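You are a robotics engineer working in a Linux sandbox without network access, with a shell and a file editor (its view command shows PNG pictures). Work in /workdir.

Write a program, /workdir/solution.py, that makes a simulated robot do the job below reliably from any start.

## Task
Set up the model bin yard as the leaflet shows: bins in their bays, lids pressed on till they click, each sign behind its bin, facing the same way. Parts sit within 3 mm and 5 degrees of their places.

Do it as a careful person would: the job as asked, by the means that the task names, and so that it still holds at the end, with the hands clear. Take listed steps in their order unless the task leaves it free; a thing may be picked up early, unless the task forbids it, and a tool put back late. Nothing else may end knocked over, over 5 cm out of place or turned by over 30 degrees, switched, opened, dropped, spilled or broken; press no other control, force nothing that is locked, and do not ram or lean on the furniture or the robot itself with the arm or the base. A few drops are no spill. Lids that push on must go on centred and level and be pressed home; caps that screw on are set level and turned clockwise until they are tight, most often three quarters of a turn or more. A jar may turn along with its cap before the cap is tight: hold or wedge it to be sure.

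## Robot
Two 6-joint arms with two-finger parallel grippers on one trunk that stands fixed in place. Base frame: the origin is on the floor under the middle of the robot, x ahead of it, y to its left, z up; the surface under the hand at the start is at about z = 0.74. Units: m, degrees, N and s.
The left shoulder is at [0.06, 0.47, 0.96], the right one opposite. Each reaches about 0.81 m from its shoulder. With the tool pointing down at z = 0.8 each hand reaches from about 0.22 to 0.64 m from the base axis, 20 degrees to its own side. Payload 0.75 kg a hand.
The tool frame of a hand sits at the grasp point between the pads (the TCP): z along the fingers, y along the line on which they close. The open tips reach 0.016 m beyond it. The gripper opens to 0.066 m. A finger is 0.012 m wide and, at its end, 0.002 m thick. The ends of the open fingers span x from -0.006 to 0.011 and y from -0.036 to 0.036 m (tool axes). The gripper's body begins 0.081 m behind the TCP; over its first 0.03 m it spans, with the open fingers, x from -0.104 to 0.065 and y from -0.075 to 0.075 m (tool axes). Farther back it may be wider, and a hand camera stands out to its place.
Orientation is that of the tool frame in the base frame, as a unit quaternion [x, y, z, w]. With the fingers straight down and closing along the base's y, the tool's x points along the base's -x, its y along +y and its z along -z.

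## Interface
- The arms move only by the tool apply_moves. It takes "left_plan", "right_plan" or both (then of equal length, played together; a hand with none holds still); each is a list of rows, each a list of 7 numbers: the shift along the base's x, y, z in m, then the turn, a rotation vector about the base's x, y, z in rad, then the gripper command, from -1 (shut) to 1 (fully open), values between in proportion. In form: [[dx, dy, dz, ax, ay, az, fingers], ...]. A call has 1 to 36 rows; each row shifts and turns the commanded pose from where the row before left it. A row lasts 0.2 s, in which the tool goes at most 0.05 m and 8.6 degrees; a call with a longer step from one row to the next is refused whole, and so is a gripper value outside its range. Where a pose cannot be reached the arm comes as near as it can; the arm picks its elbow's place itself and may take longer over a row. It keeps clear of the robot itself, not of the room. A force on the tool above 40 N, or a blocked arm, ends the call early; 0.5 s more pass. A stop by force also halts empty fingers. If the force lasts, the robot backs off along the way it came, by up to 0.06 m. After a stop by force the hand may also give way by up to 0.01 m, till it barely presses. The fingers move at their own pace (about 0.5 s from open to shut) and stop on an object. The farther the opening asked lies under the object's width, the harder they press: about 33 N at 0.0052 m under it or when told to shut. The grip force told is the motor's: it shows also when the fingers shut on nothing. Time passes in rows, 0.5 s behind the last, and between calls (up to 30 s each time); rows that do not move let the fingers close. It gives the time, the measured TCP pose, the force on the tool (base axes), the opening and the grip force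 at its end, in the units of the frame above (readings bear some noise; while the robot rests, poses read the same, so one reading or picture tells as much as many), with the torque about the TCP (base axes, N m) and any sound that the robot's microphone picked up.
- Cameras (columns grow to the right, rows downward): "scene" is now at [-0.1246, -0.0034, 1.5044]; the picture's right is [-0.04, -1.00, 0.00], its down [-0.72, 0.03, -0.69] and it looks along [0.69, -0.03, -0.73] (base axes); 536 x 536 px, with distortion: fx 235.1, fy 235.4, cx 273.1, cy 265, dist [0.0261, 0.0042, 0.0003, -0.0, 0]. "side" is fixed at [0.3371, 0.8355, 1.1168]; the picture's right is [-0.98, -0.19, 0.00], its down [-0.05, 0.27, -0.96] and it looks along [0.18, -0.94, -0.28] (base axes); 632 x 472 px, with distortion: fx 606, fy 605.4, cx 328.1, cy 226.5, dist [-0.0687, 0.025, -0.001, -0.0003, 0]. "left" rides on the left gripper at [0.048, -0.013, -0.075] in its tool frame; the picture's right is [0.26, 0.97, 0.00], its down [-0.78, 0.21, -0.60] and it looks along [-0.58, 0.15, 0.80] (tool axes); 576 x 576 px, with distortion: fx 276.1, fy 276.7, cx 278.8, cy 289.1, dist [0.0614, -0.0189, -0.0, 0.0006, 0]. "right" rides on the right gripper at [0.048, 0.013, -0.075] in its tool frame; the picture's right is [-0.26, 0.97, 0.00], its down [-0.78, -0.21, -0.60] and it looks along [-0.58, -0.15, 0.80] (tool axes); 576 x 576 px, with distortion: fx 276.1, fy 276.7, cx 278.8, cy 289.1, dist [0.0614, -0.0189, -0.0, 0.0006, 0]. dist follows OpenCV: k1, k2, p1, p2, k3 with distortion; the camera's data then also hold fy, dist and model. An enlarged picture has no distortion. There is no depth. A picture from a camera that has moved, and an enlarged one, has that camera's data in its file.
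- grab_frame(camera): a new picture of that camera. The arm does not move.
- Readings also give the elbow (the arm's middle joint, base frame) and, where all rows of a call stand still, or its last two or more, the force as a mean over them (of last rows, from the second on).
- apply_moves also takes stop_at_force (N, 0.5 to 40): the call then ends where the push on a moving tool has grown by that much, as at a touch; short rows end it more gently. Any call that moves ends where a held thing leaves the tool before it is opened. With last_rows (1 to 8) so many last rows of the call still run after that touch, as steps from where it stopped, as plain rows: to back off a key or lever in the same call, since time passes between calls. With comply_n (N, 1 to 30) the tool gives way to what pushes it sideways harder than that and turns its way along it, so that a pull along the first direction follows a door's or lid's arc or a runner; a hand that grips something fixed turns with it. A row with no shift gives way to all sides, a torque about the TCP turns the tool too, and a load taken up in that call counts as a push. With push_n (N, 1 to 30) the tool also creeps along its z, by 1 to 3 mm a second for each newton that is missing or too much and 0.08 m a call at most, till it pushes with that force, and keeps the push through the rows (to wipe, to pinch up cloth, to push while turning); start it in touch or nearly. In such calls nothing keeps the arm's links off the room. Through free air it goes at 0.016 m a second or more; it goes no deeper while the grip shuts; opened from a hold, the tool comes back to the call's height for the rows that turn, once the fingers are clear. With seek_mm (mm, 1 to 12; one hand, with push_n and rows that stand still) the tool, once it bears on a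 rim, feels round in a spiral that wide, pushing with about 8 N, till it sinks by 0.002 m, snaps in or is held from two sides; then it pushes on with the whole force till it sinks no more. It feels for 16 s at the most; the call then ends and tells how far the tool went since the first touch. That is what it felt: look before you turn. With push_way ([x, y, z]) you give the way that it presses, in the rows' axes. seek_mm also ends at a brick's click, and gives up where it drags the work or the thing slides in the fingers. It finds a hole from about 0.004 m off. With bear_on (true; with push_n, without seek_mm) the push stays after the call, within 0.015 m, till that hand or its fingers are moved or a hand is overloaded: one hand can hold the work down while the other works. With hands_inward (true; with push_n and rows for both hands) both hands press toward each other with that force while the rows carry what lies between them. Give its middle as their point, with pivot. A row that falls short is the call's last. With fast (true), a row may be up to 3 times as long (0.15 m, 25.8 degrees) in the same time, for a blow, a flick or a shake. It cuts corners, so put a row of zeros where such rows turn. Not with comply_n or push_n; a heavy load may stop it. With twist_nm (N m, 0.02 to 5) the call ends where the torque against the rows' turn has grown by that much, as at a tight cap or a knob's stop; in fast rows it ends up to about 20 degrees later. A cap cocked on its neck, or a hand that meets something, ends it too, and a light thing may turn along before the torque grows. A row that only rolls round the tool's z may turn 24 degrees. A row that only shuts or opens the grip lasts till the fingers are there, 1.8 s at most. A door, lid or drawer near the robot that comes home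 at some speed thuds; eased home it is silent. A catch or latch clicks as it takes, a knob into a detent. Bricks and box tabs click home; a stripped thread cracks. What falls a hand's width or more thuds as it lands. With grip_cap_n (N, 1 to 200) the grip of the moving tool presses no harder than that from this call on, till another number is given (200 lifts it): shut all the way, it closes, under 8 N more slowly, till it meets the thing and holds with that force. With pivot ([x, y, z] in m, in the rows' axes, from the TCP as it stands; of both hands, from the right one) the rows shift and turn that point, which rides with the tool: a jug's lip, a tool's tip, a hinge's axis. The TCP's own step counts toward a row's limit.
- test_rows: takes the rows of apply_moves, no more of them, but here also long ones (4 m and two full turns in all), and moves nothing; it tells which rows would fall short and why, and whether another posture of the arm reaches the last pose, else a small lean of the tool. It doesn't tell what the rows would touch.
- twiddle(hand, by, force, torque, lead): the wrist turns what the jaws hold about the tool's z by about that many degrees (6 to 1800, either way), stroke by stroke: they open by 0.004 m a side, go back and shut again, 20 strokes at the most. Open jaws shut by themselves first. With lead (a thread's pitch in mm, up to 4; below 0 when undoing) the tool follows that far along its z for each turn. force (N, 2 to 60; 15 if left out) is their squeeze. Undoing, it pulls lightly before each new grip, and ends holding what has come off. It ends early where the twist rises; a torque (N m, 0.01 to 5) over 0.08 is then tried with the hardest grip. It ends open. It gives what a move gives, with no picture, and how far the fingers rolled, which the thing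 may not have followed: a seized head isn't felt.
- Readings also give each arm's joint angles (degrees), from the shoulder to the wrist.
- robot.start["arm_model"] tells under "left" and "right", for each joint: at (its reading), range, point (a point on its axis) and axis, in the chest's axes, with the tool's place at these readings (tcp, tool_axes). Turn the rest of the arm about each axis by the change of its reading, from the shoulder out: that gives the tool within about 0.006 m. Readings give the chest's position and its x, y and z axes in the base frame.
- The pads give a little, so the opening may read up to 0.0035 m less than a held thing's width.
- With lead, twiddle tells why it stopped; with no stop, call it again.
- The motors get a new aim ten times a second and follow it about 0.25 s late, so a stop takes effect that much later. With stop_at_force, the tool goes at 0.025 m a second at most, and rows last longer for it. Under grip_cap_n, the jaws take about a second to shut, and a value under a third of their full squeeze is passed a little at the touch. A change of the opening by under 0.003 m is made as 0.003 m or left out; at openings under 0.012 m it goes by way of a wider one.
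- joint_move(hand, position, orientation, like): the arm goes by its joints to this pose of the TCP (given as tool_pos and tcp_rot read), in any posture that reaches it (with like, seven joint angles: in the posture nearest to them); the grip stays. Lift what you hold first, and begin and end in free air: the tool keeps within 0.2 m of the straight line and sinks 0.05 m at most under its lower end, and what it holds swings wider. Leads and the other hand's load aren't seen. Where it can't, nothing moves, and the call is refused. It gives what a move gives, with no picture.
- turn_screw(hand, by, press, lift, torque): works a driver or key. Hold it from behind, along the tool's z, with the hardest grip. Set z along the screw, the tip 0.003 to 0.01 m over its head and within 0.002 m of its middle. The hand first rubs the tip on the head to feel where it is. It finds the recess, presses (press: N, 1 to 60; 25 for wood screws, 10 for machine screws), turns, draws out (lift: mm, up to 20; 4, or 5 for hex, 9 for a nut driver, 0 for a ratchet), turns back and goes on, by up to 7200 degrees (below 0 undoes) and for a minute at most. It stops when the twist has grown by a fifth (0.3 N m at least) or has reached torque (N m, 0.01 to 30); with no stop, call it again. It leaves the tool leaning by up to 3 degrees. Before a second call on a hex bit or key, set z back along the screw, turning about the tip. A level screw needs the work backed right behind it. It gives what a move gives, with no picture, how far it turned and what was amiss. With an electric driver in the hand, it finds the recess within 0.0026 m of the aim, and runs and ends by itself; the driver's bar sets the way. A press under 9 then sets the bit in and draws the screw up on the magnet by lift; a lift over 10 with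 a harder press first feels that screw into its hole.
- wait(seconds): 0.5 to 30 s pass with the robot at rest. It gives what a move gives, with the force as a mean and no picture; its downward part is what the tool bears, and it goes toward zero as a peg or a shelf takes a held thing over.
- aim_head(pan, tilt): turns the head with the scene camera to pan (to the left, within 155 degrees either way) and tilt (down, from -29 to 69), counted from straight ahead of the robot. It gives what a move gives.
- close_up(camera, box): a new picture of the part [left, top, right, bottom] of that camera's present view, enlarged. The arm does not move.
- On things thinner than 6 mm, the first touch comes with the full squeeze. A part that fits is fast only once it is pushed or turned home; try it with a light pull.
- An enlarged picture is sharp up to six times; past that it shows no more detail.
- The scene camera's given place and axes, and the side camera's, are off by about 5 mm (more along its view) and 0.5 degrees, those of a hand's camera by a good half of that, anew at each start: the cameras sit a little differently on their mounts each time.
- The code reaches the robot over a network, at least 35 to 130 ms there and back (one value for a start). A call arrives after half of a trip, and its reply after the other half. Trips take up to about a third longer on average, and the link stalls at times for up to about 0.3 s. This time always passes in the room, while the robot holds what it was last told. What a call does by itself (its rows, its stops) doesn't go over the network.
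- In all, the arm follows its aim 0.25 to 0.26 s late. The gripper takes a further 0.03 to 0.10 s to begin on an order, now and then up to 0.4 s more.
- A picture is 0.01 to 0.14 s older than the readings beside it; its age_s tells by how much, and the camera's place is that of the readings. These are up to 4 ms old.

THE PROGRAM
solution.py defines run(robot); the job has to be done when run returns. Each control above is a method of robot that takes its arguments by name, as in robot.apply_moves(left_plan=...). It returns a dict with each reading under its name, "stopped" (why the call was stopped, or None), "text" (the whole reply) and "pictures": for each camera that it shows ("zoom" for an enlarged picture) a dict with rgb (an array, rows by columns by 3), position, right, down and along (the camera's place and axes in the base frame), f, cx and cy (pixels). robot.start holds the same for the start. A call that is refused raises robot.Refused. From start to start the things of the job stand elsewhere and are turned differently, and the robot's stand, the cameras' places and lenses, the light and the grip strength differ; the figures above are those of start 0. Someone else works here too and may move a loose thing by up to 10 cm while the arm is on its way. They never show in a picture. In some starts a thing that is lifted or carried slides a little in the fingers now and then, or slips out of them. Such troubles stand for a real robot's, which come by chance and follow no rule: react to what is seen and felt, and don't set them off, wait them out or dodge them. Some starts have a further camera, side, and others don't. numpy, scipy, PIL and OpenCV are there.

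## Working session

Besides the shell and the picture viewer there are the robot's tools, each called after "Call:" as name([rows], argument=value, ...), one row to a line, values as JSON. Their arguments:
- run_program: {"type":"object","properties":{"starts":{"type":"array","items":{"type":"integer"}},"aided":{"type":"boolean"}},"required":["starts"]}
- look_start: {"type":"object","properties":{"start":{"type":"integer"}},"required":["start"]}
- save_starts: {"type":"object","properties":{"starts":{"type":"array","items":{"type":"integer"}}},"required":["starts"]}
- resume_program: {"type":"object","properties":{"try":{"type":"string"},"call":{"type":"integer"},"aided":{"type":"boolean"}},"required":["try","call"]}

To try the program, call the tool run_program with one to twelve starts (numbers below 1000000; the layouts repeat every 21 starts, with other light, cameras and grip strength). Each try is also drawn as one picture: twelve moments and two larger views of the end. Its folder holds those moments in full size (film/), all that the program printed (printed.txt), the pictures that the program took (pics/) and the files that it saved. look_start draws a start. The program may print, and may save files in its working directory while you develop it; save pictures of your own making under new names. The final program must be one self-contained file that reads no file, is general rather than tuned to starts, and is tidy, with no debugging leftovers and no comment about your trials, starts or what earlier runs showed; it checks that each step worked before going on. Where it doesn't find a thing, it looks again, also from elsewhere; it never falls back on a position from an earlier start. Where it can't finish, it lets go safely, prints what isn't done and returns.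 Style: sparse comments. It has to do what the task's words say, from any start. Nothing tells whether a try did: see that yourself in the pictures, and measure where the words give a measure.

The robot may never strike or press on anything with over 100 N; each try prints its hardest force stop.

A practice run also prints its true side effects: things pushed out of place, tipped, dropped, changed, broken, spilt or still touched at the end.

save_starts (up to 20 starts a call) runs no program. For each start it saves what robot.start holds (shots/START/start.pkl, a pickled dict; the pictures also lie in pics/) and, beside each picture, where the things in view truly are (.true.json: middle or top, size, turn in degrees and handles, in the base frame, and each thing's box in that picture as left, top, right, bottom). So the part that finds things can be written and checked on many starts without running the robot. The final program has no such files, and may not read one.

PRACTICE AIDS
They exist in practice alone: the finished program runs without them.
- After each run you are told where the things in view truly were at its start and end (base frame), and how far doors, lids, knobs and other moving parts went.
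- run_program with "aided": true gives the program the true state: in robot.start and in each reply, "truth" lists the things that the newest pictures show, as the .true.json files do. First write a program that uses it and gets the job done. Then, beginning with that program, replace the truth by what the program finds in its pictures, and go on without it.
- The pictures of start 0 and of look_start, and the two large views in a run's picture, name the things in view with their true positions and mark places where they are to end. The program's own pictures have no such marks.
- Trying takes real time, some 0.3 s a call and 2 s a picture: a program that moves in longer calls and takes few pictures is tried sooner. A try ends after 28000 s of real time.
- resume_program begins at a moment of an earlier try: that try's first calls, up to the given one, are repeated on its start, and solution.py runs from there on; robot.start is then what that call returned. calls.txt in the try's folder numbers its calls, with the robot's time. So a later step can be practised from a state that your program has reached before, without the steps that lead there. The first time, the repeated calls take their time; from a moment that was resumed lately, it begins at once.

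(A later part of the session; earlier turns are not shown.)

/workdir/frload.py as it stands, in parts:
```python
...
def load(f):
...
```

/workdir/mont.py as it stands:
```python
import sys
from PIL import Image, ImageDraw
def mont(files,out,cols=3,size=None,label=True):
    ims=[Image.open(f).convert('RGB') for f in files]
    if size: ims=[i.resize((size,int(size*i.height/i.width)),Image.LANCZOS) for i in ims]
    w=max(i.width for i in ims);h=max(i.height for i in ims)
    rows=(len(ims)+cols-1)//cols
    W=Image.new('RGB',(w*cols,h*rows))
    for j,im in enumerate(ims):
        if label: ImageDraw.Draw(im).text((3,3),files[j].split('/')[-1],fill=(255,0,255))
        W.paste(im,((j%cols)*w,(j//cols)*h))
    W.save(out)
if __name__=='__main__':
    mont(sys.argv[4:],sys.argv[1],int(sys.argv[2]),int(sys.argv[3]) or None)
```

Call:
run_program(starts=[22], aided=true)

```text
start 22: the program ran to its end; ended at 122 s after 125 calls; force stops 0; side effects: yard tub yellow is still touched; yard sign yellow is still touched; picture: runs/008_start22/film.png
truly, at the start (base frame, m): bin yard base middle [0.558, -0.085, 0.76], turned -87.0 degrees; blue model bin middle [0.634, 0.297, 0.786], turned 83.0 degrees; apple core sign middle [0.69, -0.352, 0.815], turned -90.0 degrees; yellow model bin middle [0.542, 0.297, 0.786], turned -176.0 degrees; cracked cup sign middle [0.63, -0.452, 0.815], turned -90.0 degrees; red model bin middle [0.64, 0.184, 0.786], turned -1.0 degrees; light bulb sign middle [0.63, -0.352, 0.815], turned -90.0 degrees; green model bin middle [0.525, 0.204, 0.786], turned 110.0 degrees; bottle sign middle [0.69, -0.452, 0.815], turned -90.0 degrees; blue bin lid middle [0.469, -0.452, 0.76], turned -120.0 degrees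; yellow bin lid middle [0.573, -0.452, 0.76], turned -90.0 degrees; red bin lid middle [0.486, -0.352, 0.76], turned -90.0 degrees; green bin lid middle [0.56, -0.371, 0.76], turned -17.0 degrees; lid and sign board middle [0.585, -0.402, 0.755], turned -90.0 degrees; model bin board middle [0.591, 0.241, 0.744], turned -96.0 degrees
truly, at the end (base frame, m): bin yard base middle [0.558, -0.085, 0.76], turned -87.0 degrees; blue model bin middle [0.634, 0.297, 0.786], turned 83.0 degrees; apple core sign middle [0.689, -0.352, 0.815], turned -90.0 degrees; yellow model bin middle [0.365, 0.028, 1.006], turned -34.0 degrees; cracked cup sign middle [0.337, -0.148, 0.887], turned -9.0 degrees; red model bin middle [0.64, 0.184, 0.786], turned -1.0 degrees; light bulb sign middle [0.629, -0.352, 0.815], turned -90.0 degrees; green model bin middle [0.525, 0.204, 0.786], turned 110.0 degrees; bottle sign middle [0.689, -0.452, 0.815], turned -90.0 degrees; blue bin lid middle [0.468, -0.452, 0.76], turned -120.0 degrees; yellow bin lid middle [0.573, -0.452, 0.76], turned -90.0 degrees; red bin lid middle [0.349, -0.199, 0.752], turned -90.0 degrees; green bin lid middle [0.559, -0.371, 0.76], turned -17.0 degrees; lid and sign board middle [0.584, -0.402, 0.755], turned -90.0 degrees; model bin board middle [0.591, 0.241, 0.744], turned -96.0 degrees
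6, 8.4, -3.0]
right err [-0.6  0.1  0.1] [ 0.3054 -0.2656 -0.0484] [6.9, 8.5, -2.8]
right err [-0.3 -3.  14.7] [-1.1458 -1.2604  0.8021] [-5.3, -5.3, -1.1]
right err [1.4 2.2 5.3] [ 0.2292 -0.4584 -0.2292] [0.0, 0.8, 1.8]
right err [-0.4  0.4 -0.9] [ 0.     -0.1146  0.    ] [1.4, 0.7, 2.4]
grip 0.0659 0.0
right err [0.8 1.6 5.2] [ 1.0072 -0.6283  0.2481] [-9.9, -0.8, -0.8]
right err [1.6 0.1 1.4] [ 0.5383 -0.0605  0.3021] [-5.8, -0.9, 0.8]
right err [-1.8 -1.1 -1.9] [ 0.0449  0.75   -0.3409] [-9.6, -1.0, 0.9]
right err [ 1.4  0.1 -1.1] [-0.2123 -0.1741 -0.1436] [-3.5, -0.5, 0.5]
grip 0.0448 33.4
right err [ 5.2  2.2 19.4] [-0.5144 -1.9085  0.3947] [6.4, 3.5, 0.9]
right err [-2.4 -1.9 -2.1] [-0.5828 -0.7418  0.0388] [-5.6, -11.4, -2.6]
right err [0.  1.1 0.6] [ 0.0448  0.0681 -0.3407] [-6.3, -12.2, -2.8]
right err [ 0.4 -2.1  0.9] [-0.4482  1.7091  0.0615] [-7.4, -9.5, -2.6]
right err [ 3.   1.  -1.6] [-0.0463  0.3214  0.0423] [4.4, 4.1, 2.1]
right err [-0.8  1.   1.1] [-1.7686  1.3546 44.1004] [1.0, 0.1, 2.1]
right err [-1.7 -0.7  0.5] [-1.9139  1.1657 41.2961] [-1.2, -3.8, 1.5]
right err [ 0.5 -1.8 -3.1] [ 0.      1.4896 -0.8021] [7.5, 4.5, 0.6]
left err [ 0.   4.3 -2.3] [ 0.4115 -0.3052 -0.0359] [-6.6, 8.0, -0.5]
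left err [-1.7 -2.1 -0.9] [0.7225 0.7059 0.0131] [-10.5, 10.2, 0.8]
left err [ 0.9  0.3 -1.2] [-0.7697  1.0694  0.167 ] [-15.1, 10.3, -0.8]
left err [  0.1   0.2 -60.3] [-6.8245 -0.1089 -0.1693] [-6.0, 5.6, -0.6]
left err [ 0.2 -2.  -6.5] [-0.2741  0.8824  0.2962] [14.0, -4.2, -1.5]
left err [0.2 0.3 0.5] [ 0.1619  0.0057 -0.2734] [13.7, -3.9, -1.2]
left err [ 0.2 -0.1 16.4] [-0.351  -1.5521 -0.4353] [2.3, -1.1, 3.0]
left err [-2.9  0.7 -5. ] [ 0.2287  0.4132 -0.2734] [-10.3, 3.8, 0.4]
grip 0.047 19.6
left err [  2.2   0.8 -17.6] [0.5075 1.7205 0.2962] [0.0, -0.1, -5.5]
right err [0.  3.4 7.6] [0.8426 0.0336 0.6757] [0.2, 0.8, 2.9]
right err [-0.3  0.2  1.2] [0.3887 0.2565 0.4992] [-0.3, 0.0, 2.2]
left err [-0.6 -1.8 12.7] [ 0.     -1.7827 -0.3241] [-9.2, 13.0, -4.3]
left err [ 1.7 -0.7  6.1] [-0.3242 -0.4862  0.3242] [1.1, -1.9, 3.0]
left err [ 1.3  1.3 -4.1] [ 1.1459 -0.1146 -0.2292] [2.9, -4.2, 2.5]
left err [-0.2 -1.  -4.4] [0.4584 0.3438 0.3438] [6.2, -8.6, 1.7]
left err [-1.1  2.1  2.1] [ 1.9448 -0.4862 -0.1621] [-7.9, 12.3, -4.0]
left err [-0.8 -2.2 -5. ] [0.4049 0.2429 0.081 ] [7.7, -11.5, 1.9]
left err [  1.2   0.4 -16. ] [-0.8633  0.8846  9.6678] [-4.7, 6.4, -1.7]
left err [  1.6   0.9 -15. ] [-0.6251  0.61    7.9762] [1.0, -2.2, 0.4]
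```

```bash
cd /workdir; d=$(ls -d runs/* | tail -1); grep -E "STOP|grip" $d/printed.txt | tr '\n' ';'; ls $d/pics/*zoom.png | wc -l; python3 mont.py /tmp/m.png 5 380 $(ls $d/pics/*zoom.png)
```

```text
grip 0.0659 0.1;grip 0.0499 0.1;grip 0.033 0.0;grip 0.017 0.1;grip 0.0 25.7;grip 0.0656 0.0;grip 0.0659 0.1;grip 0.0499 0.1;grip 0.033 0.1;grip 0.017 0.1;grip 0.0 25.6;grip 0.0659 0.2;grip 0.0288 32.8;grip 0.0659 0.0;grip 0.0448 33.4;grip 0.047 19.6;18
```

View /tmp/m.png

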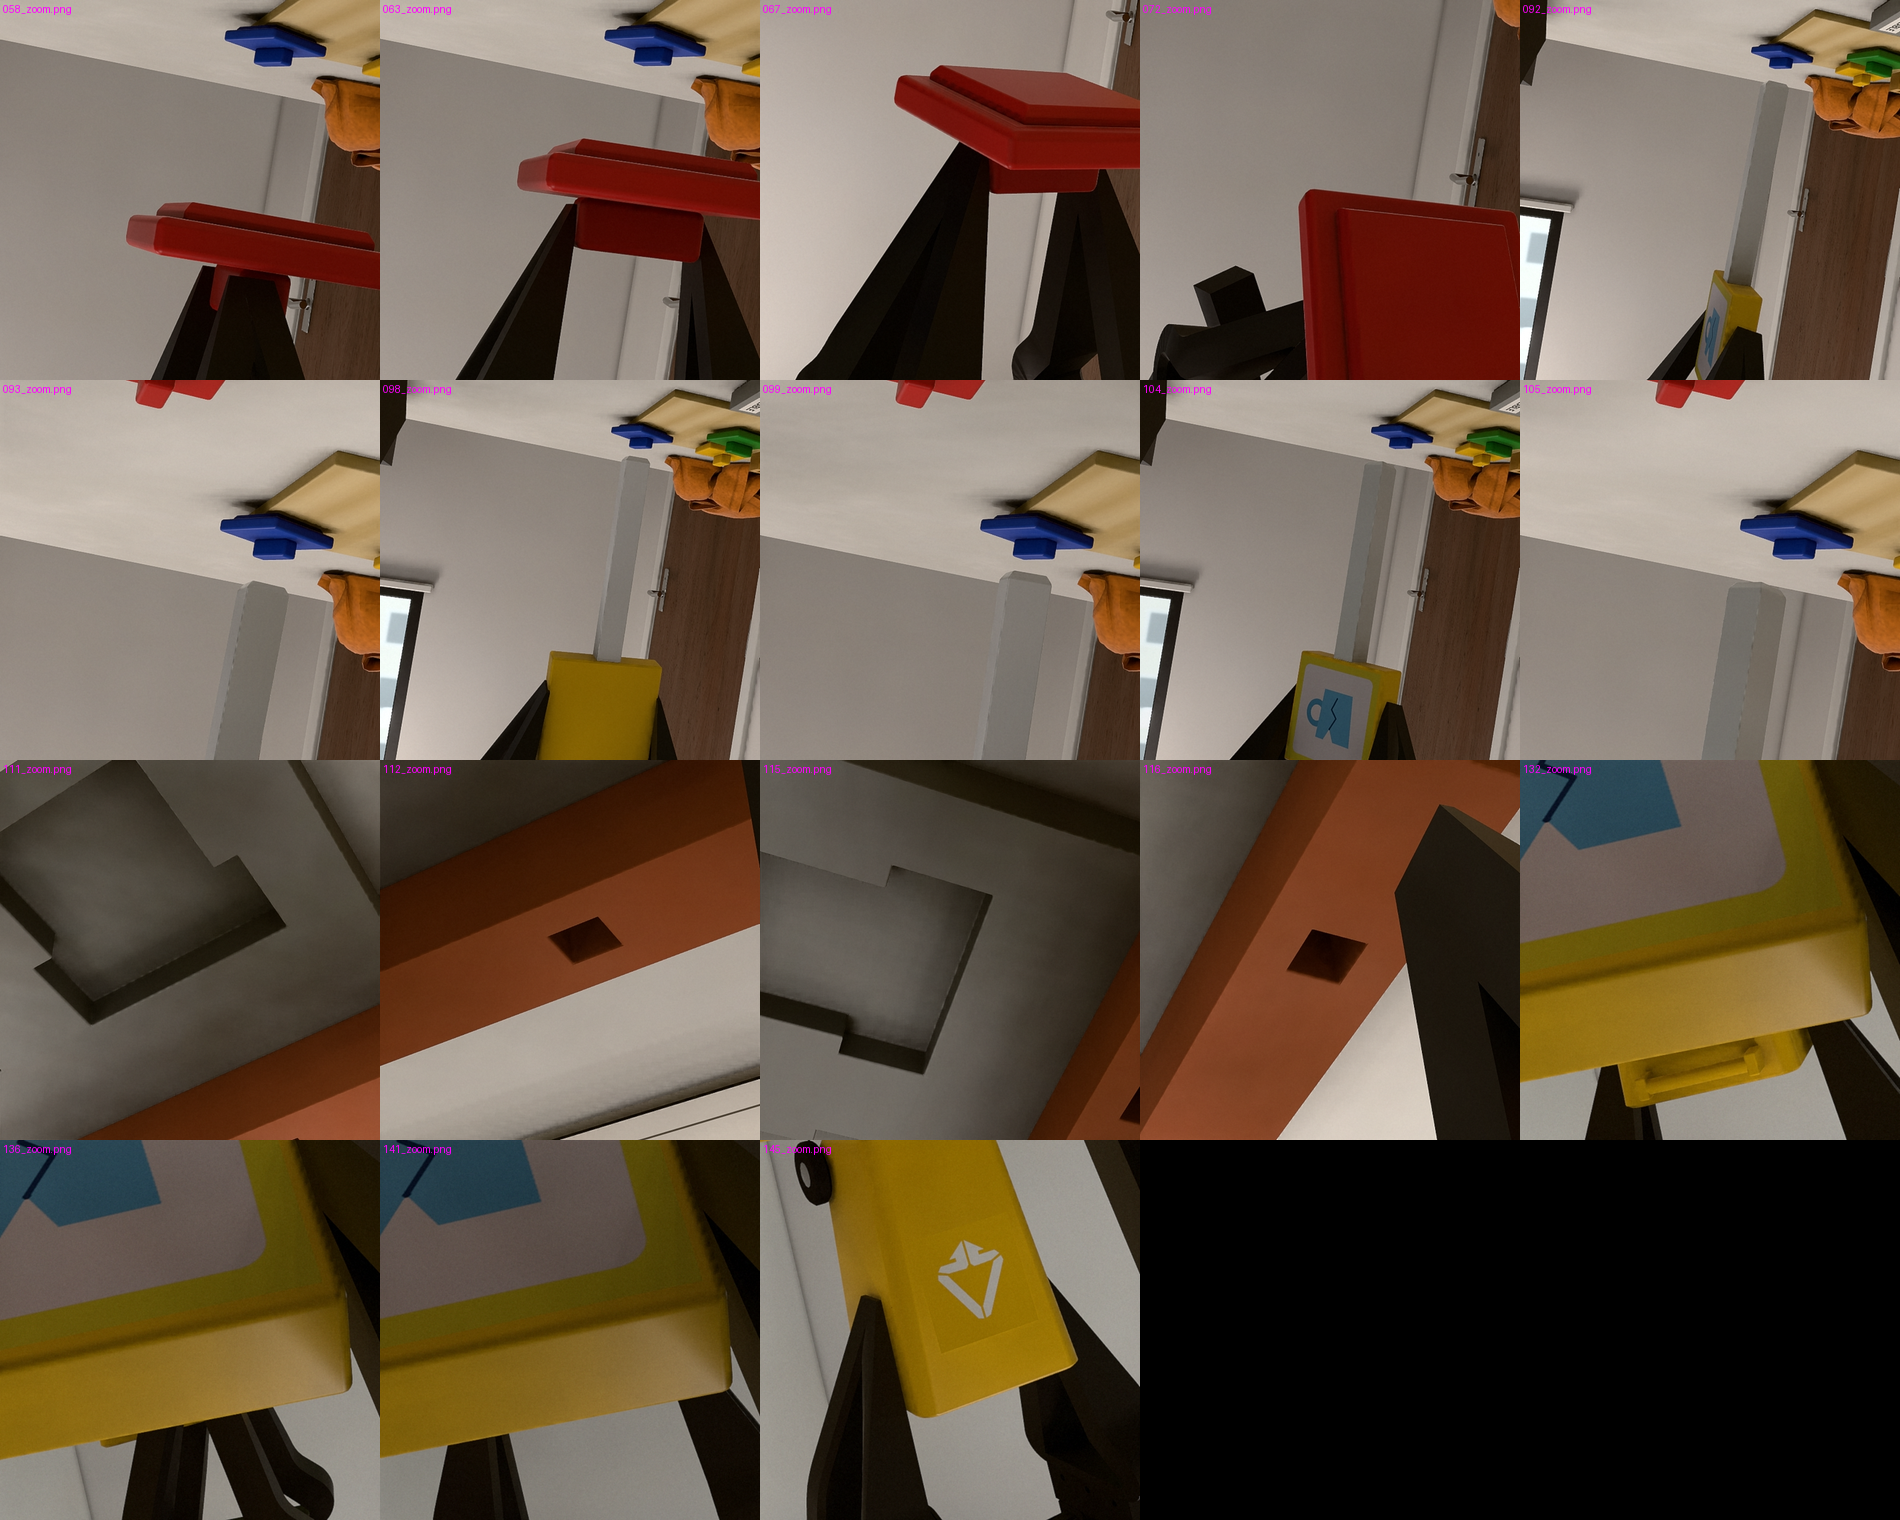

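```bash
cd /workdir; cat > /tmp/b.py <<'E'
import pickle,numpy as np,cv2
# hue/saturation histogram of all start pictures, white balanced
H=np.zeros((256,720))
gs=[]
for i in range(40):
    s=pickle.load(open(f'shots/{i}/start.pkl','rb'))
    for c,p in s['pictures'].items():
        im=cv2.GaussianBlur(p['rgb'].astype(np.float32),(0,0),1.0)
        mx,mn=im.max(2),im.min(2); k=(mx>70)&(mx<245)&((mx-mn)<.25*mx)
        g=np.median(im[k]/im[k].mean(1,keepdims=True),0); gs.append(np.r_[g,np.median(mx[k])])
        hsv=cv2.cvtColor(im/g/255,cv2.COLOR_RGB2HSV); k=hsv[...,2]>.16
        if c!='scene': np.add.at(H,((255-hsv[k][:,1]*255).astype(int).clip(0,255),(((hsv[k][:,0]+40)%360)*2).astype(int).clip(0,719)),1)
gs=np.array(gs); print(gs.min(0),gs.max(0))
im=np.clip(np.log1p(H)*32,0,255).astype(np.uint8); im=cv2.applyColorMap(cv2.resize(im,None,fx=2,fy=2),cv2.COLORMAP_INFERNO)
for h in range(-40,320,20): cv2.putText(im,str(h),((h+40)*4,500),0,.4,(255,255,255)); cv2.line(im,((h+40)*4,0),((h+40)*4,512),(90,90,90))
for s in range(10): cv2.line(im,(0,int(51.2*s)),(1440,int(51.2*s)),(90,90,90))
cv2.imwrite('/tmp/m.png',im)
E
python3 /tmp/b.py; d=runs/008_start22; python3 mont.py /tmp/m2.png 3 0 $(ls $d/pics/*_left.png | sed -n '2p;4p;6p') $(ls $d/pics/*_right.png | sed -n '2p;4p;6p')
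```

```text
[  0.94927925   0.97879565   0.86763257 128.88289   ] [  1.1487987   1.0811913   1.0271947 229.24371  ]
```

View /tmp/m.png

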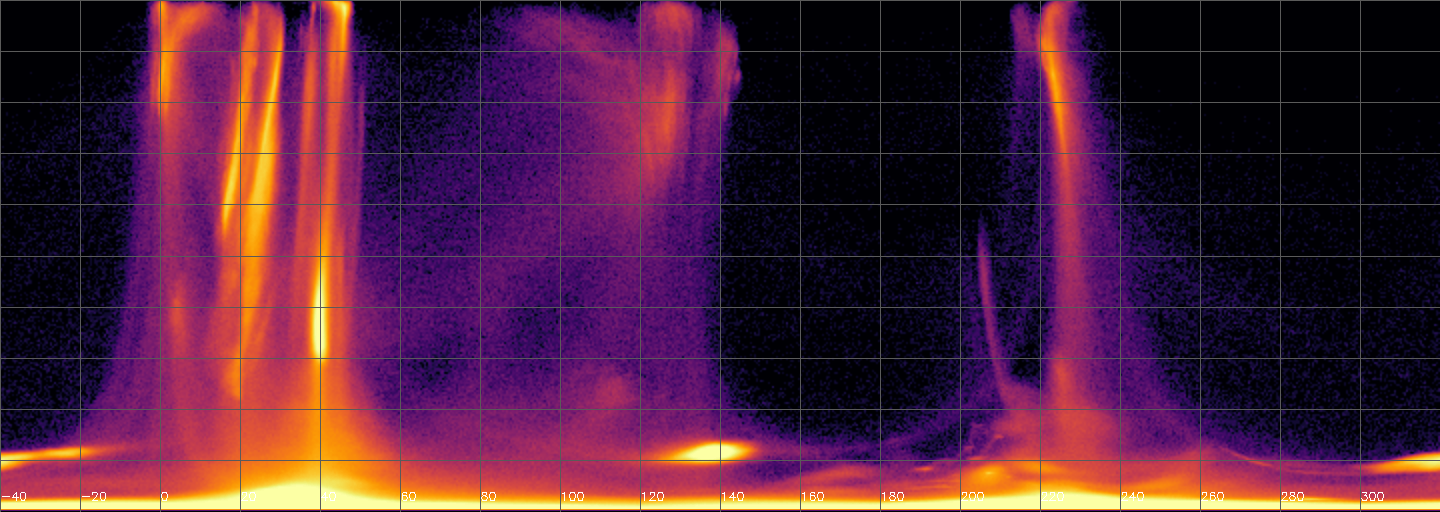

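View /tmp/m2.png

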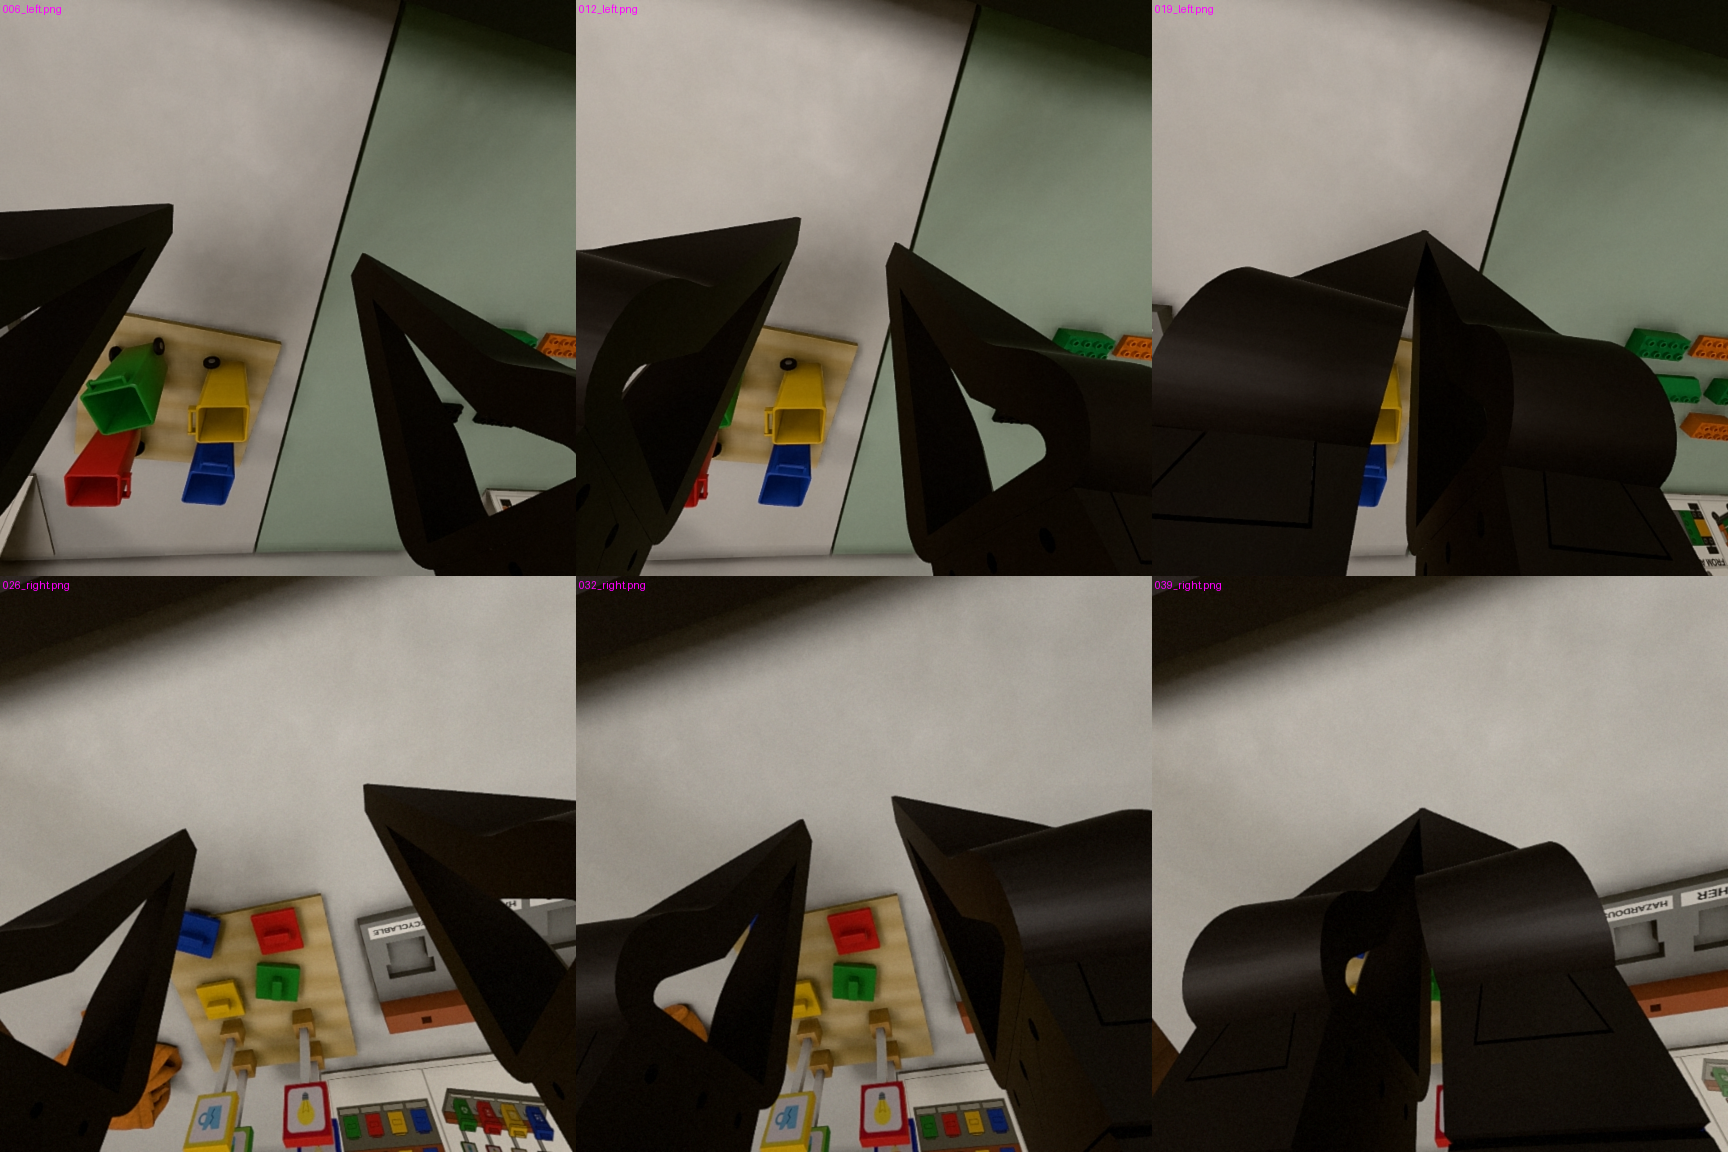

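```bash
mkdir -p /workdir/src; cd /workdir; cat > src/a_geom.py <<'E'
"""Sets up the model bin yard: bins into their bays, lids pressed on, signs behind them."""
import itertools

import cv2
import numpy as np
from scipy.spatial import ConvexHull
from scipy.spatial.transform import Rotation

MM = 0.001
DEG = np.pi / 180
UP = np.array([0.0, 0.0, 1.0])


# ---------------------------------------------------------------- poses

def turn(vector):
    return cv2.Rodrigues(np.asarray(vector, float))[0]


def turn_of(R):
    return Rotation.from_matrix(R).as_rotvec()


def rx(a):
    return turn([a, 0, 0])


def ry(a):
    return turn([0, a, 0])


def rz(a):
    return turn([0, 0, a])


def pose(p=(0, 0, 0), R=None):
    T = np.eye(4)
    T[:3, 3] = p
    if R is not None:
        T[:3, :3] = R
    return T


def flat(x, y, z, yaw):
    return pose((x, y, z), rz(yaw))


def inv(T):
    return pose(-T[:3, :3].T @ T[:3, 3], T[:3, :3].T)


def at(T, P):
    return np.asarray(P, float) @ T[:3, :3].T + T[:3, 3]


def shifted(T, d):
    return pose(T[:3, 3] + d, T[:3, :3])


def moved(T, step):
    return pose(T[:3, 3] + step[:3], turn(step[3:]) @ T[:3, :3])


def gap(A, B):
    """Shift and turn that take pose A to pose B."""
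    return np.r_[B[:3, 3] - A[:3, 3], turn_of(B[:3, :3] @ A[:3, :3].T)]


def yaw_of(T):
    return np.arctan2(T[1, 0] - T[0, 1], T[0, 0] + T[1, 1])


def lean_of(T):
    return np.arccos(np.clip(T[2, 2], -1, 1))


def wrap(a):
    return (a + np.pi) % (2 * np.pi) - np.pi


def norm(v):
    return float(np.linalg.norm(v))
E
cat > src/b_vision.py <<'E'


# ---------------------------------------------------------------- pictures

# hue range in degrees and least saturation
TINTS = {'red': (-14, 11, 0.55), 'yellow': (39, 60, 0.64), 'green': (80, 155, 0.45),
         'blue': (212, 245, 0.45), 'brown': (11, 27, 0.42)}


def ramp(x, middle, width):
    return np.clip((x - middle) / width + 0.5, 0, 1)


class View:
    """A white-balanced, undistorted picture with its camera."""

    def __init__(self, picture, cast=None):
        self.f = np.array([picture['f'], picture.get('fy', picture['f'])], float)
        self.c = np.array([picture['cx'], picture['cy']], float) - 0.5
        axes = np.array([picture['right'], picture['down'], picture['along']], float).T
        self.T = pose(picture['position'], Rotation.from_matrix(axes).as_matrix())
        rgb = np.asarray(picture['rgb'], np.float32)[..., :3]
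        self.size = np.array(rgb.shape[1::-1])
        if np.any(picture.get('dist', 0)):
            K = np.array([[self.f[0], 0, self.c[0]], [0, self.f[1], self.c[1]], [0, 0, 1]])
            maps = cv2.initUndistortRectifyMap(K, np.array(picture['dist'], float), None, K,
                                               tuple(map(int, self.size)), cv2.CV_32FC1)
            rgb = cv2.remap(rgb, *maps, cv2.INTER_LINEAR, borderMode=cv2.BORDER_REPLICATE)
        smooth = cv2.GaussianBlur(rgb, (0, 0), 1.0)
        self.cast = self.colour_cast(smooth) if cast is None else cast
        self.rgb = cv2.GaussianBlur(rgb, (0, 0), 0.6) / self.cast
        self.hsv = cv2.cvtColor(smooth / self.cast, cv2.COLOR_RGB2HSV)
        self.white = max(60.0, float(np.percentile(self.hsv[::4, ::4, 2], 90)))
        self.maps = {}

    @staticmethod
    def colour_cast(rgb):
        px = rgb[::3, ::3].reshape(-1, 3)
        cast = np.ones(3, np.float32)
        for spread in (0.27, 0.1):
            top, low = (px / cast).max(1), (px / cast).min(1)
            grey = px[(top > 60) & (px.max(1) < 248) & (top - low < spread * top)]
            if len(grey) > 200:
                cast = np.median(grey / grey.mean(1, keepdims=True), 0)
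        return cast

    def tint(self, kind):
        """How much each pixel looks like that kind of surface, from 0 to 1."""
        if kind not in self.maps:
            h, s, v = cv2.split(self.hsv)
            if kind in TINTS:
                low, high, least = TINTS[kind]
                off = np.abs((h - (low + high) / 2 + 180) % 360 - 180)
                m = ramp(-off, (low - high) / 2, 4) * ramp(s, least, 0.16) * ramp(s * v, 0.13 * self.white, 10)
            elif kind == 'pale':
                m = ramp(-s, -0.25, 0.15) * ramp(v, 0.5 * self.white, 0.25 * self.white)
            else:
                m = ramp(-v, -0.25 * self.white, 0.12 * self.white)
            self.maps[kind] = m.astype(np.float32)
        return self.maps[kind]

    def project(self, P):
        Q = (np.asarray(P) - self.T[:3, 3]) @ self.T[:3, :3]
        return self.c + self.f * Q[..., :2] / np.maximum(Q[..., 2:], 1e-4), Q[..., 2]

    def ray(self, uv):
        d = (np.asarray(uv, float) - self.c) / self.f
        return np.concatenate([d, np.ones(d.shape[:-1] + (1,))], -1) @ self.T[:3, :3].T

    def on_level(self, uv, z):
        d = self.ray(uv)
        return self.T[:3, 3] + d * ((z - self.T[2, 3]) / np.minimum(d[..., 2:], -1e-6))

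    def inside(self, uv, margin=0):
        return ((uv > margin) & (uv < self.size - 1 - margin)).all(-1)


def read(image, uv):
    uv = np.asarray(uv, np.float32)
    return cv2.remap(image, uv[..., 0], uv[..., 1], cv2.INTER_LINEAR, borderMode=cv2.BORDER_REPLICATE)


# ---------------------------------------------------------------- shapes

def ring(w, d, z, r=0.0, x=0.0, y=0.0):
    """Counter-clockwise outline of a level rectangle with rounded corners."""
    points = []
    for k, (sx, sy) in enumerate(((1, 1), (-1, 1), (-1, -1), (1, -1))):
        for a in (k + np.linspace(0, 1, 4 if r else 1)) * np.pi / 2:
            points.append((x + sx * (w / 2 - r) + r * np.cos(a), y + sy * (d / 2 - r) + r * np.sin(a), z))
    return np.array(points)


def block(w, d, z0, z1, r=0.0, x=0.0, y=0.0):
    """A box whose edges are all rounded by r."""
    if not r:
        return np.vstack([ring(w, d, z, 0, x, y) for z in (z0, z1)])
    rings = []
    for a in (0, 0.7, np.pi / 2):
        cut, rise = r * (1 - np.cos(a)), r * (1 - np.sin(a))
        rings += [ring(w - 2 * cut, d - 2 * cut, z, r - cut + 1e-6, x, y) for z in (z0 + rise, z1 - rise)]
    return np.vstack(rings)


class Shape:
    """Convex solids and the outlines drawn on them, given in mm."""

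    def __init__(self):
        self.V = np.zeros((0, 3))
        self.solids = []
        self.lines = []

    def _add(self, points):
        first = len(self.V)
        self.V = np.vstack([self.V, np.asarray(points, float) * MM])
        return np.arange(first, len(self.V))

    def solid(self, points, kind=None):
        ids = self._add(points)
        planes = ConvexHull(self.V[ids]).equations
        planes = planes[np.unique(planes.round(5), axis=0, return_index=True)[1]]
        self.solids.append((ids, planes, kind))

    def outline(self, points, kind, sides=None):
        """Counter-clockwise as seen from outside; kind tells what lies within."""
        ids = self._add(points)
        P = self.V[ids]
        normal = np.cross(P, np.roll(P, -1, 0)).sum(0)
        for k in range(len(ids)) if sides is None else sides:
            self.lines.append((ids[k], ids[(k + 1) % len(ids)], kind, normal / norm(normal)))


def hidden(eye, P, bodies, behind=None):
    """Which points are covered, seen from the eye; or lie before a solid of the kind 'behind'."""
    covered = np.zeros(len(P), bool)
    for shape, T in bodies:
        origin = at(inv(T), eye)
        rays = (P - eye) @ T[:3, :3]
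        length = np.linalg.norm(rays, axis=1)
        for ids, planes, kind in shape.solids:
            middle = shape.V[ids].mean(0)
            radius = np.linalg.norm(shape.V[ids] - middle, axis=1).max()
            near = np.flatnonzero(np.linalg.norm(np.cross(rays, middle - origin), axis=1) < radius * length)
            if not len(near):
                continue
            slope = rays[near] @ planes[:, :3].T
            t = -(planes[:, :3] @ origin + planes[:, 3]) / np.where(np.abs(slope) < 1e-12, 1e-12, slope)
            enter = np.where(slope < 0, t, 0).max(1)
            leave = np.where(slope >= 0, t, 9).min(1)
            limit = 1 - 1.2 * MM / length[near]
            if behind is not None and kind in TINTS:
                limit = np.where(behind[near] == kind, 9, limit)
            covered[near] |= (enter < leave) & (enter < limit)
    return covered


class Edges:
    """Visible points on the edges of some bodies, with their outward normals in the picture."""

    def __init__(self, view, bodies, others=(), spacing=5.0):
        eye = view.T[:3, 3]
        rows = []
        for number, (shape, T) in enumerate(bodies):
            W = at(T, shape.V)
            uv, depth = view.project(W)
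            sight = at(inv(T), eye)
            lines = [(a, b, kind, 0) for a, b, kind, normal in shape.lines
                     if normal @ (sight - shape.V[a]) > 0.12 * norm(sight - shape.V[a])]
            for ids, _, kind in shape.solids:
                if kind and depth[ids].min() > 0.01:
                    hull = ids[cv2.convexHull(uv[ids].astype(np.float32), clockwise=True, returnPoints=False)[:, 0]]
                    lines += [(a, b, kind, 1) for a, b in zip(hull, np.roll(hull, -1))]
            for a, b, kind, rim in lines:
                near = max(0.04, (depth[a] + depth[b]) / 2)
                span = norm(uv[a] - uv[b]) if min(depth[a], depth[b]) > 0.03 else norm(W[a] - W[b]) * view.f[0] / near
                if span > 0.8 * spacing:
                    n = int(min(span / spacing, 90)) or 1
                    rows += [(number, a, b, t, kind, rim, W[a], W[b]) for t in (np.arange(n) + 0.5) / n]
        self.count = 0
        if not rows:
            return
        body, a, b, t, kind, rim, A, B = map(np.array, zip(*rows))
        P = A + (B - A) * t[:, None]
        uv, depth = view.project(P)
        along = view.project(P + (B - A) * 1e-3)[0] - uv
        along /= np.linalg.norm(along, axis=1, keepdims=True) + 1e-12
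        out = along[:, ::-1] * [-1, 1]
        keep = np.flatnonzero((depth > 0.02) & view.inside(uv, 6))
        everything = list(bodies) + list(others)
        beside = eye + view.ray(uv[keep] + 2.5 * out[keep]) * depth[keep, None]
        clear = ~hidden(eye, P[keep], everything)
        clear &= ~(hidden(eye, beside, everything, kind[keep]) & (rim[keep] > 0))
        keep = keep[clear]
        self.count = len(keep)
        self.body, self.a, self.b, self.t, self.kind = body[keep], a[keep], b[keep], t[keep], kind[keep]
        self.P, self.uv, self.out, self.depth = P[keep], uv[keep], out[keep], depth[keep]

    def evidence(self, view, reach):
        """For each point, how like its edge the picture is at each offset along the normal."""
        steps = np.arange(-reach - 5, reach + 6)
        uv = self.uv[:, None] + steps[None, :, None] * self.out[:, None]
        side = self.out[:, None, ::-1] * [1.3, -1.3]
        rgb = (read(view.rgb, uv) + read(view.rgb, uv + side) + read(view.rgb, uv - side)) / 3
        slope = np.gradient(rgb, axis=1)
        level = rgb.max(2) + 0.2 * view.white
        strength = np.linalg.norm(slope, axis=2) / np.sqrt(3)
        brighter = slope.mean(2)
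        gate = np.ones_like(strength)
        for kind in set(self.kind):
            k = self.kind == kind
            if kind in ('dark', 'finger'):
                strength[k] = np.maximum(brighter[k], 0)
            elif kind == 'light':
                strength[k] = np.maximum(-brighter[k], 0)
            if kind in TINTS or kind in ('pale', 'finger'):
                m = read(view.tint(kind), uv[k])
                within = np.maximum(np.roll(m, 2, 1), np.roll(m, 4, 1))
                beyond = np.minimum(np.roll(m, -2, 1), np.roll(m, -4, 1))
                gate[k] = within if kind == 'pale' else np.clip(1.5 * (within - beyond), 0, 1)
        gate *= view.inside(uv, 2)
        peak = (strength >= np.roll(strength, 1, 1)) & (strength > np.roll(strength, -1, 1))
        before, after = np.roll(strength, 1, 1), np.roll(strength, -1, 1)
        place = steps + 0.5 * (before - after) / np.minimum(before + after - 2 * strength, -1e-6)
        score = np.minimum(strength / level / 0.06, 1) ** 2 * gate * peak * (0.7 + 0.3 * np.tanh(5 * strength / level))
        return place[:, 5:-5], score[:, 5:-5]

    def match(self, view, reach):
        place, score = self.evidence(view, int(np.ceil(reach)))
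        best = (score * np.exp(-(place / reach) ** 2)).argmax(1)
        rows = np.arange(self.count)
        return place[rows, best], np.where(score[rows, best] > 0.08, score[rows, best], 0)

    def slopes(self, view, centre):
        """Change of each offset with a shift of the bodies and a turn about the centre."""
        a = self.out * view.f / self.depth[:, None]
        g = np.c_[a, -(a * (self.uv - view.c) / view.f).sum(1)] @ view.T[:3, :3].T
        return np.c_[g, np.cross(self.P - centre, g)]
E
cat > build.py <<'E'
import glob,sys
src=''.join(open(f).read() for f in sorted(glob.glob('/workdir/src/*.py')))
open('/workdir/core.py','w').write(src)
E
cat > dbg.py <<'E'
import sys; sys.path.insert(0,'/workdir')
from core import *
import pickle,glob
np.set_printoptions(precision=3,suppress=True,linewidth=180)
def draw(view,E=None,reach=3,scale=1,crop=None,gain=1.):
    im=np.clip(view.rgb[...,::-1]*gain*220/view.white,0,255).astype(np.uint8)
    im=cv2.resize(im,None,fx=scale,fy=scale,interpolation=cv2.INTER_CUBIC)
    for e in ([] if E is None else E if isinstance(E,list) else [E]):
        if not e.count: continue
        d,w=e.match(view,reach)
        for uv,o,di,wi in zip(e.uv,e.out,d,w):
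            p=tuple(((uv+.5)*scale*16-8).astype(int))
            c=(255,0,255) if wi==0 else (0,255,0) if abs(di)<1 else (255,255,0)
            if wi>0: cv2.line(im,p,tuple(((uv+o*di+.5)*scale*16-8).astype(int)),c,1,cv2.LINE_AA,4)
            cv2.circle(im,p,int(14*scale**.5),c,-1,cv2.LINE_AA,4)
    return im
def sheet(ims,cols,out='/tmp/m.png',size=None):
    if size: ims=[cv2.resize(i,(size,int(size*i.shape[0]/i.shape[1])),interpolation=cv2.INTER_AREA) for i in ims]
    h=max(i.shape[0] for i in ims); w=max(i.shape[1] for i in ims); r=(len(ims)+cols-1)//cols
    W=np.zeros((h*r,w*cols,3),np.uint8)
    for k,i in enumerate(ims): W[k//cols*h:k//cols*h+i.shape[0],k%cols*w:k%cols*w+i.shape[1]]=i
    cv2.imwrite(out,W)
def log(run): return pickle.load(open(glob.glob(f'/workdir/runs/{run}*/log.pkl')[0],'rb'))
def tool_of(st,h): return pose(st[h+'_tool_pos'],Rotation.from_quat(st[h+'_tcp_rot']).as_matrix())
E
python3 build.py; cat > /tmp/b.py <<'E'
from dbg import *
# top-down rectification of the base from scene zoom, to read first dimensions
import json
from PIL import Image
def pic(f):
    d=json.load(open(f+'.json')); d['rgb']=np.array(Image.open(f+'.png').convert('RGB')); return d
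v=View(pic('runs/003_start1/pics/007_zoom'))
T=flat(.558,-.085,.74,-87*DEG)
ims=[]
for z in (.016,.04):
    X,Y=np.meshgrid(np.arange(-190,190,.25),np.arange(90,-90,-.25))
    uv,_=v.project(at(T,np.stack([X*MM,Y*MM,X*0+z],-1)))
    im=np.clip(read(v.rgb,uv)[...,::-1]*1.4,0,255).astype(np.uint8)
    for x in range(-180,181,20): cv2.line(im,((x+190)*4,0),((x+190)*4,12),(0,0,255)); cv2.putText(im,str(x),((x+190)*4,25),0,.4,(0,0,255))
    for y in range(-80,81,20): cv2.line(im,(0,(90-y)*4),(12,(90-y)*4),(0,0,255)); cv2.putText(im,str(y),(14,(90-y)*4),0,.4,(0,0,255))
    ims.append(im)
sheet(ims,1)
# zoom convention
L=log('006')
for i,l in enumerate(L[:-1]):
    if 'dist' in l['pic'] and 'dist' not in L[i+1]['pic'] and l['cam']==L[i+1]['cam']:
        a,b=View(l['pic']),View(L[i+1]['pic']); U=np.stack(np.meshgrid(np.arange(576),np.arange(576)),-1)
        w=read(a.rgb,a.project(a.T[:3,3]+b.ray(U))[0])[...,1]; bb=cv2.GaussianBlur(b.rgb[...,1],(0,0),b.f[0]/a.f[0]*.8)
        M=np.eye(2,3,dtype=np.float32); _,M=cv2.findTransformECC(bb,w,M,cv2.MOTION_TRANSLATION)
        print(b.f/a.f,M[:,2]*a.f/b.f)
E
PYTHONPATH=. python3 /tmp/b.py
```

```text
Traceback (most recent call last):
  File "/tmp/b.py", line 1, in <module>
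    from dbg import *
  File "/workdir/dbg.py", line 2, in <module>
    from core import *
  File "/workdir/core.py", line 4, in <module>
    import cv2
ModuleNotFoundError: No module named 'cv2'
```

View /tmp/m.png

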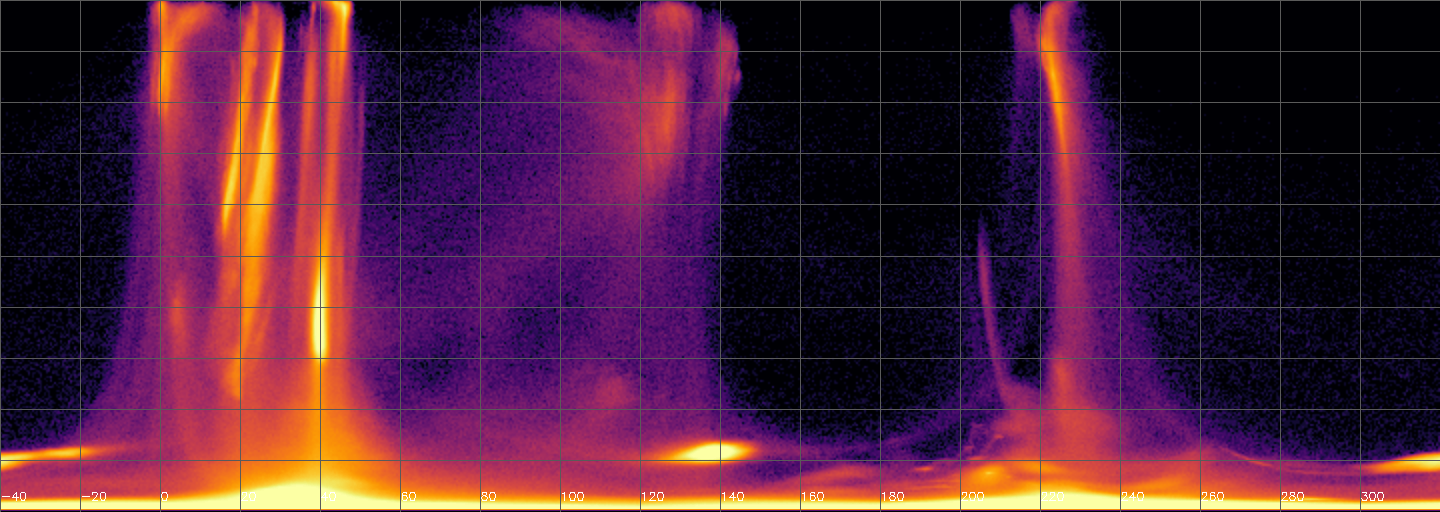

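```bash
cd /workdir; mkdir -p t; cat > py <<'E'
#!/bin/sh
cd /workdir; python3 build.py; OMP_NUM_THREADS=1 OPENBLAS_NUM_THREADS=1 PYTHONPATH=/workdir:$PYTHONPATH exec python3 "$@"
E
chmod +x py; ./py /tmp/b.py
```

```text
[3.489 3.482] [0.011 0.28 ]
[3.454 3.447] [0.085 0.208]
[3.484 3.476] [-0.111  0.592]
[3.344 3.337] [0.015 0.199]
[3.607 3.599] [0.616 0.03 ]
[3.53  3.522] [0.148 0.036]
[3.62  3.612] [0.114 0.129]
[2.895 2.889] [0.197 0.245]
[4.85 4.84] [-0.041  0.195]
```

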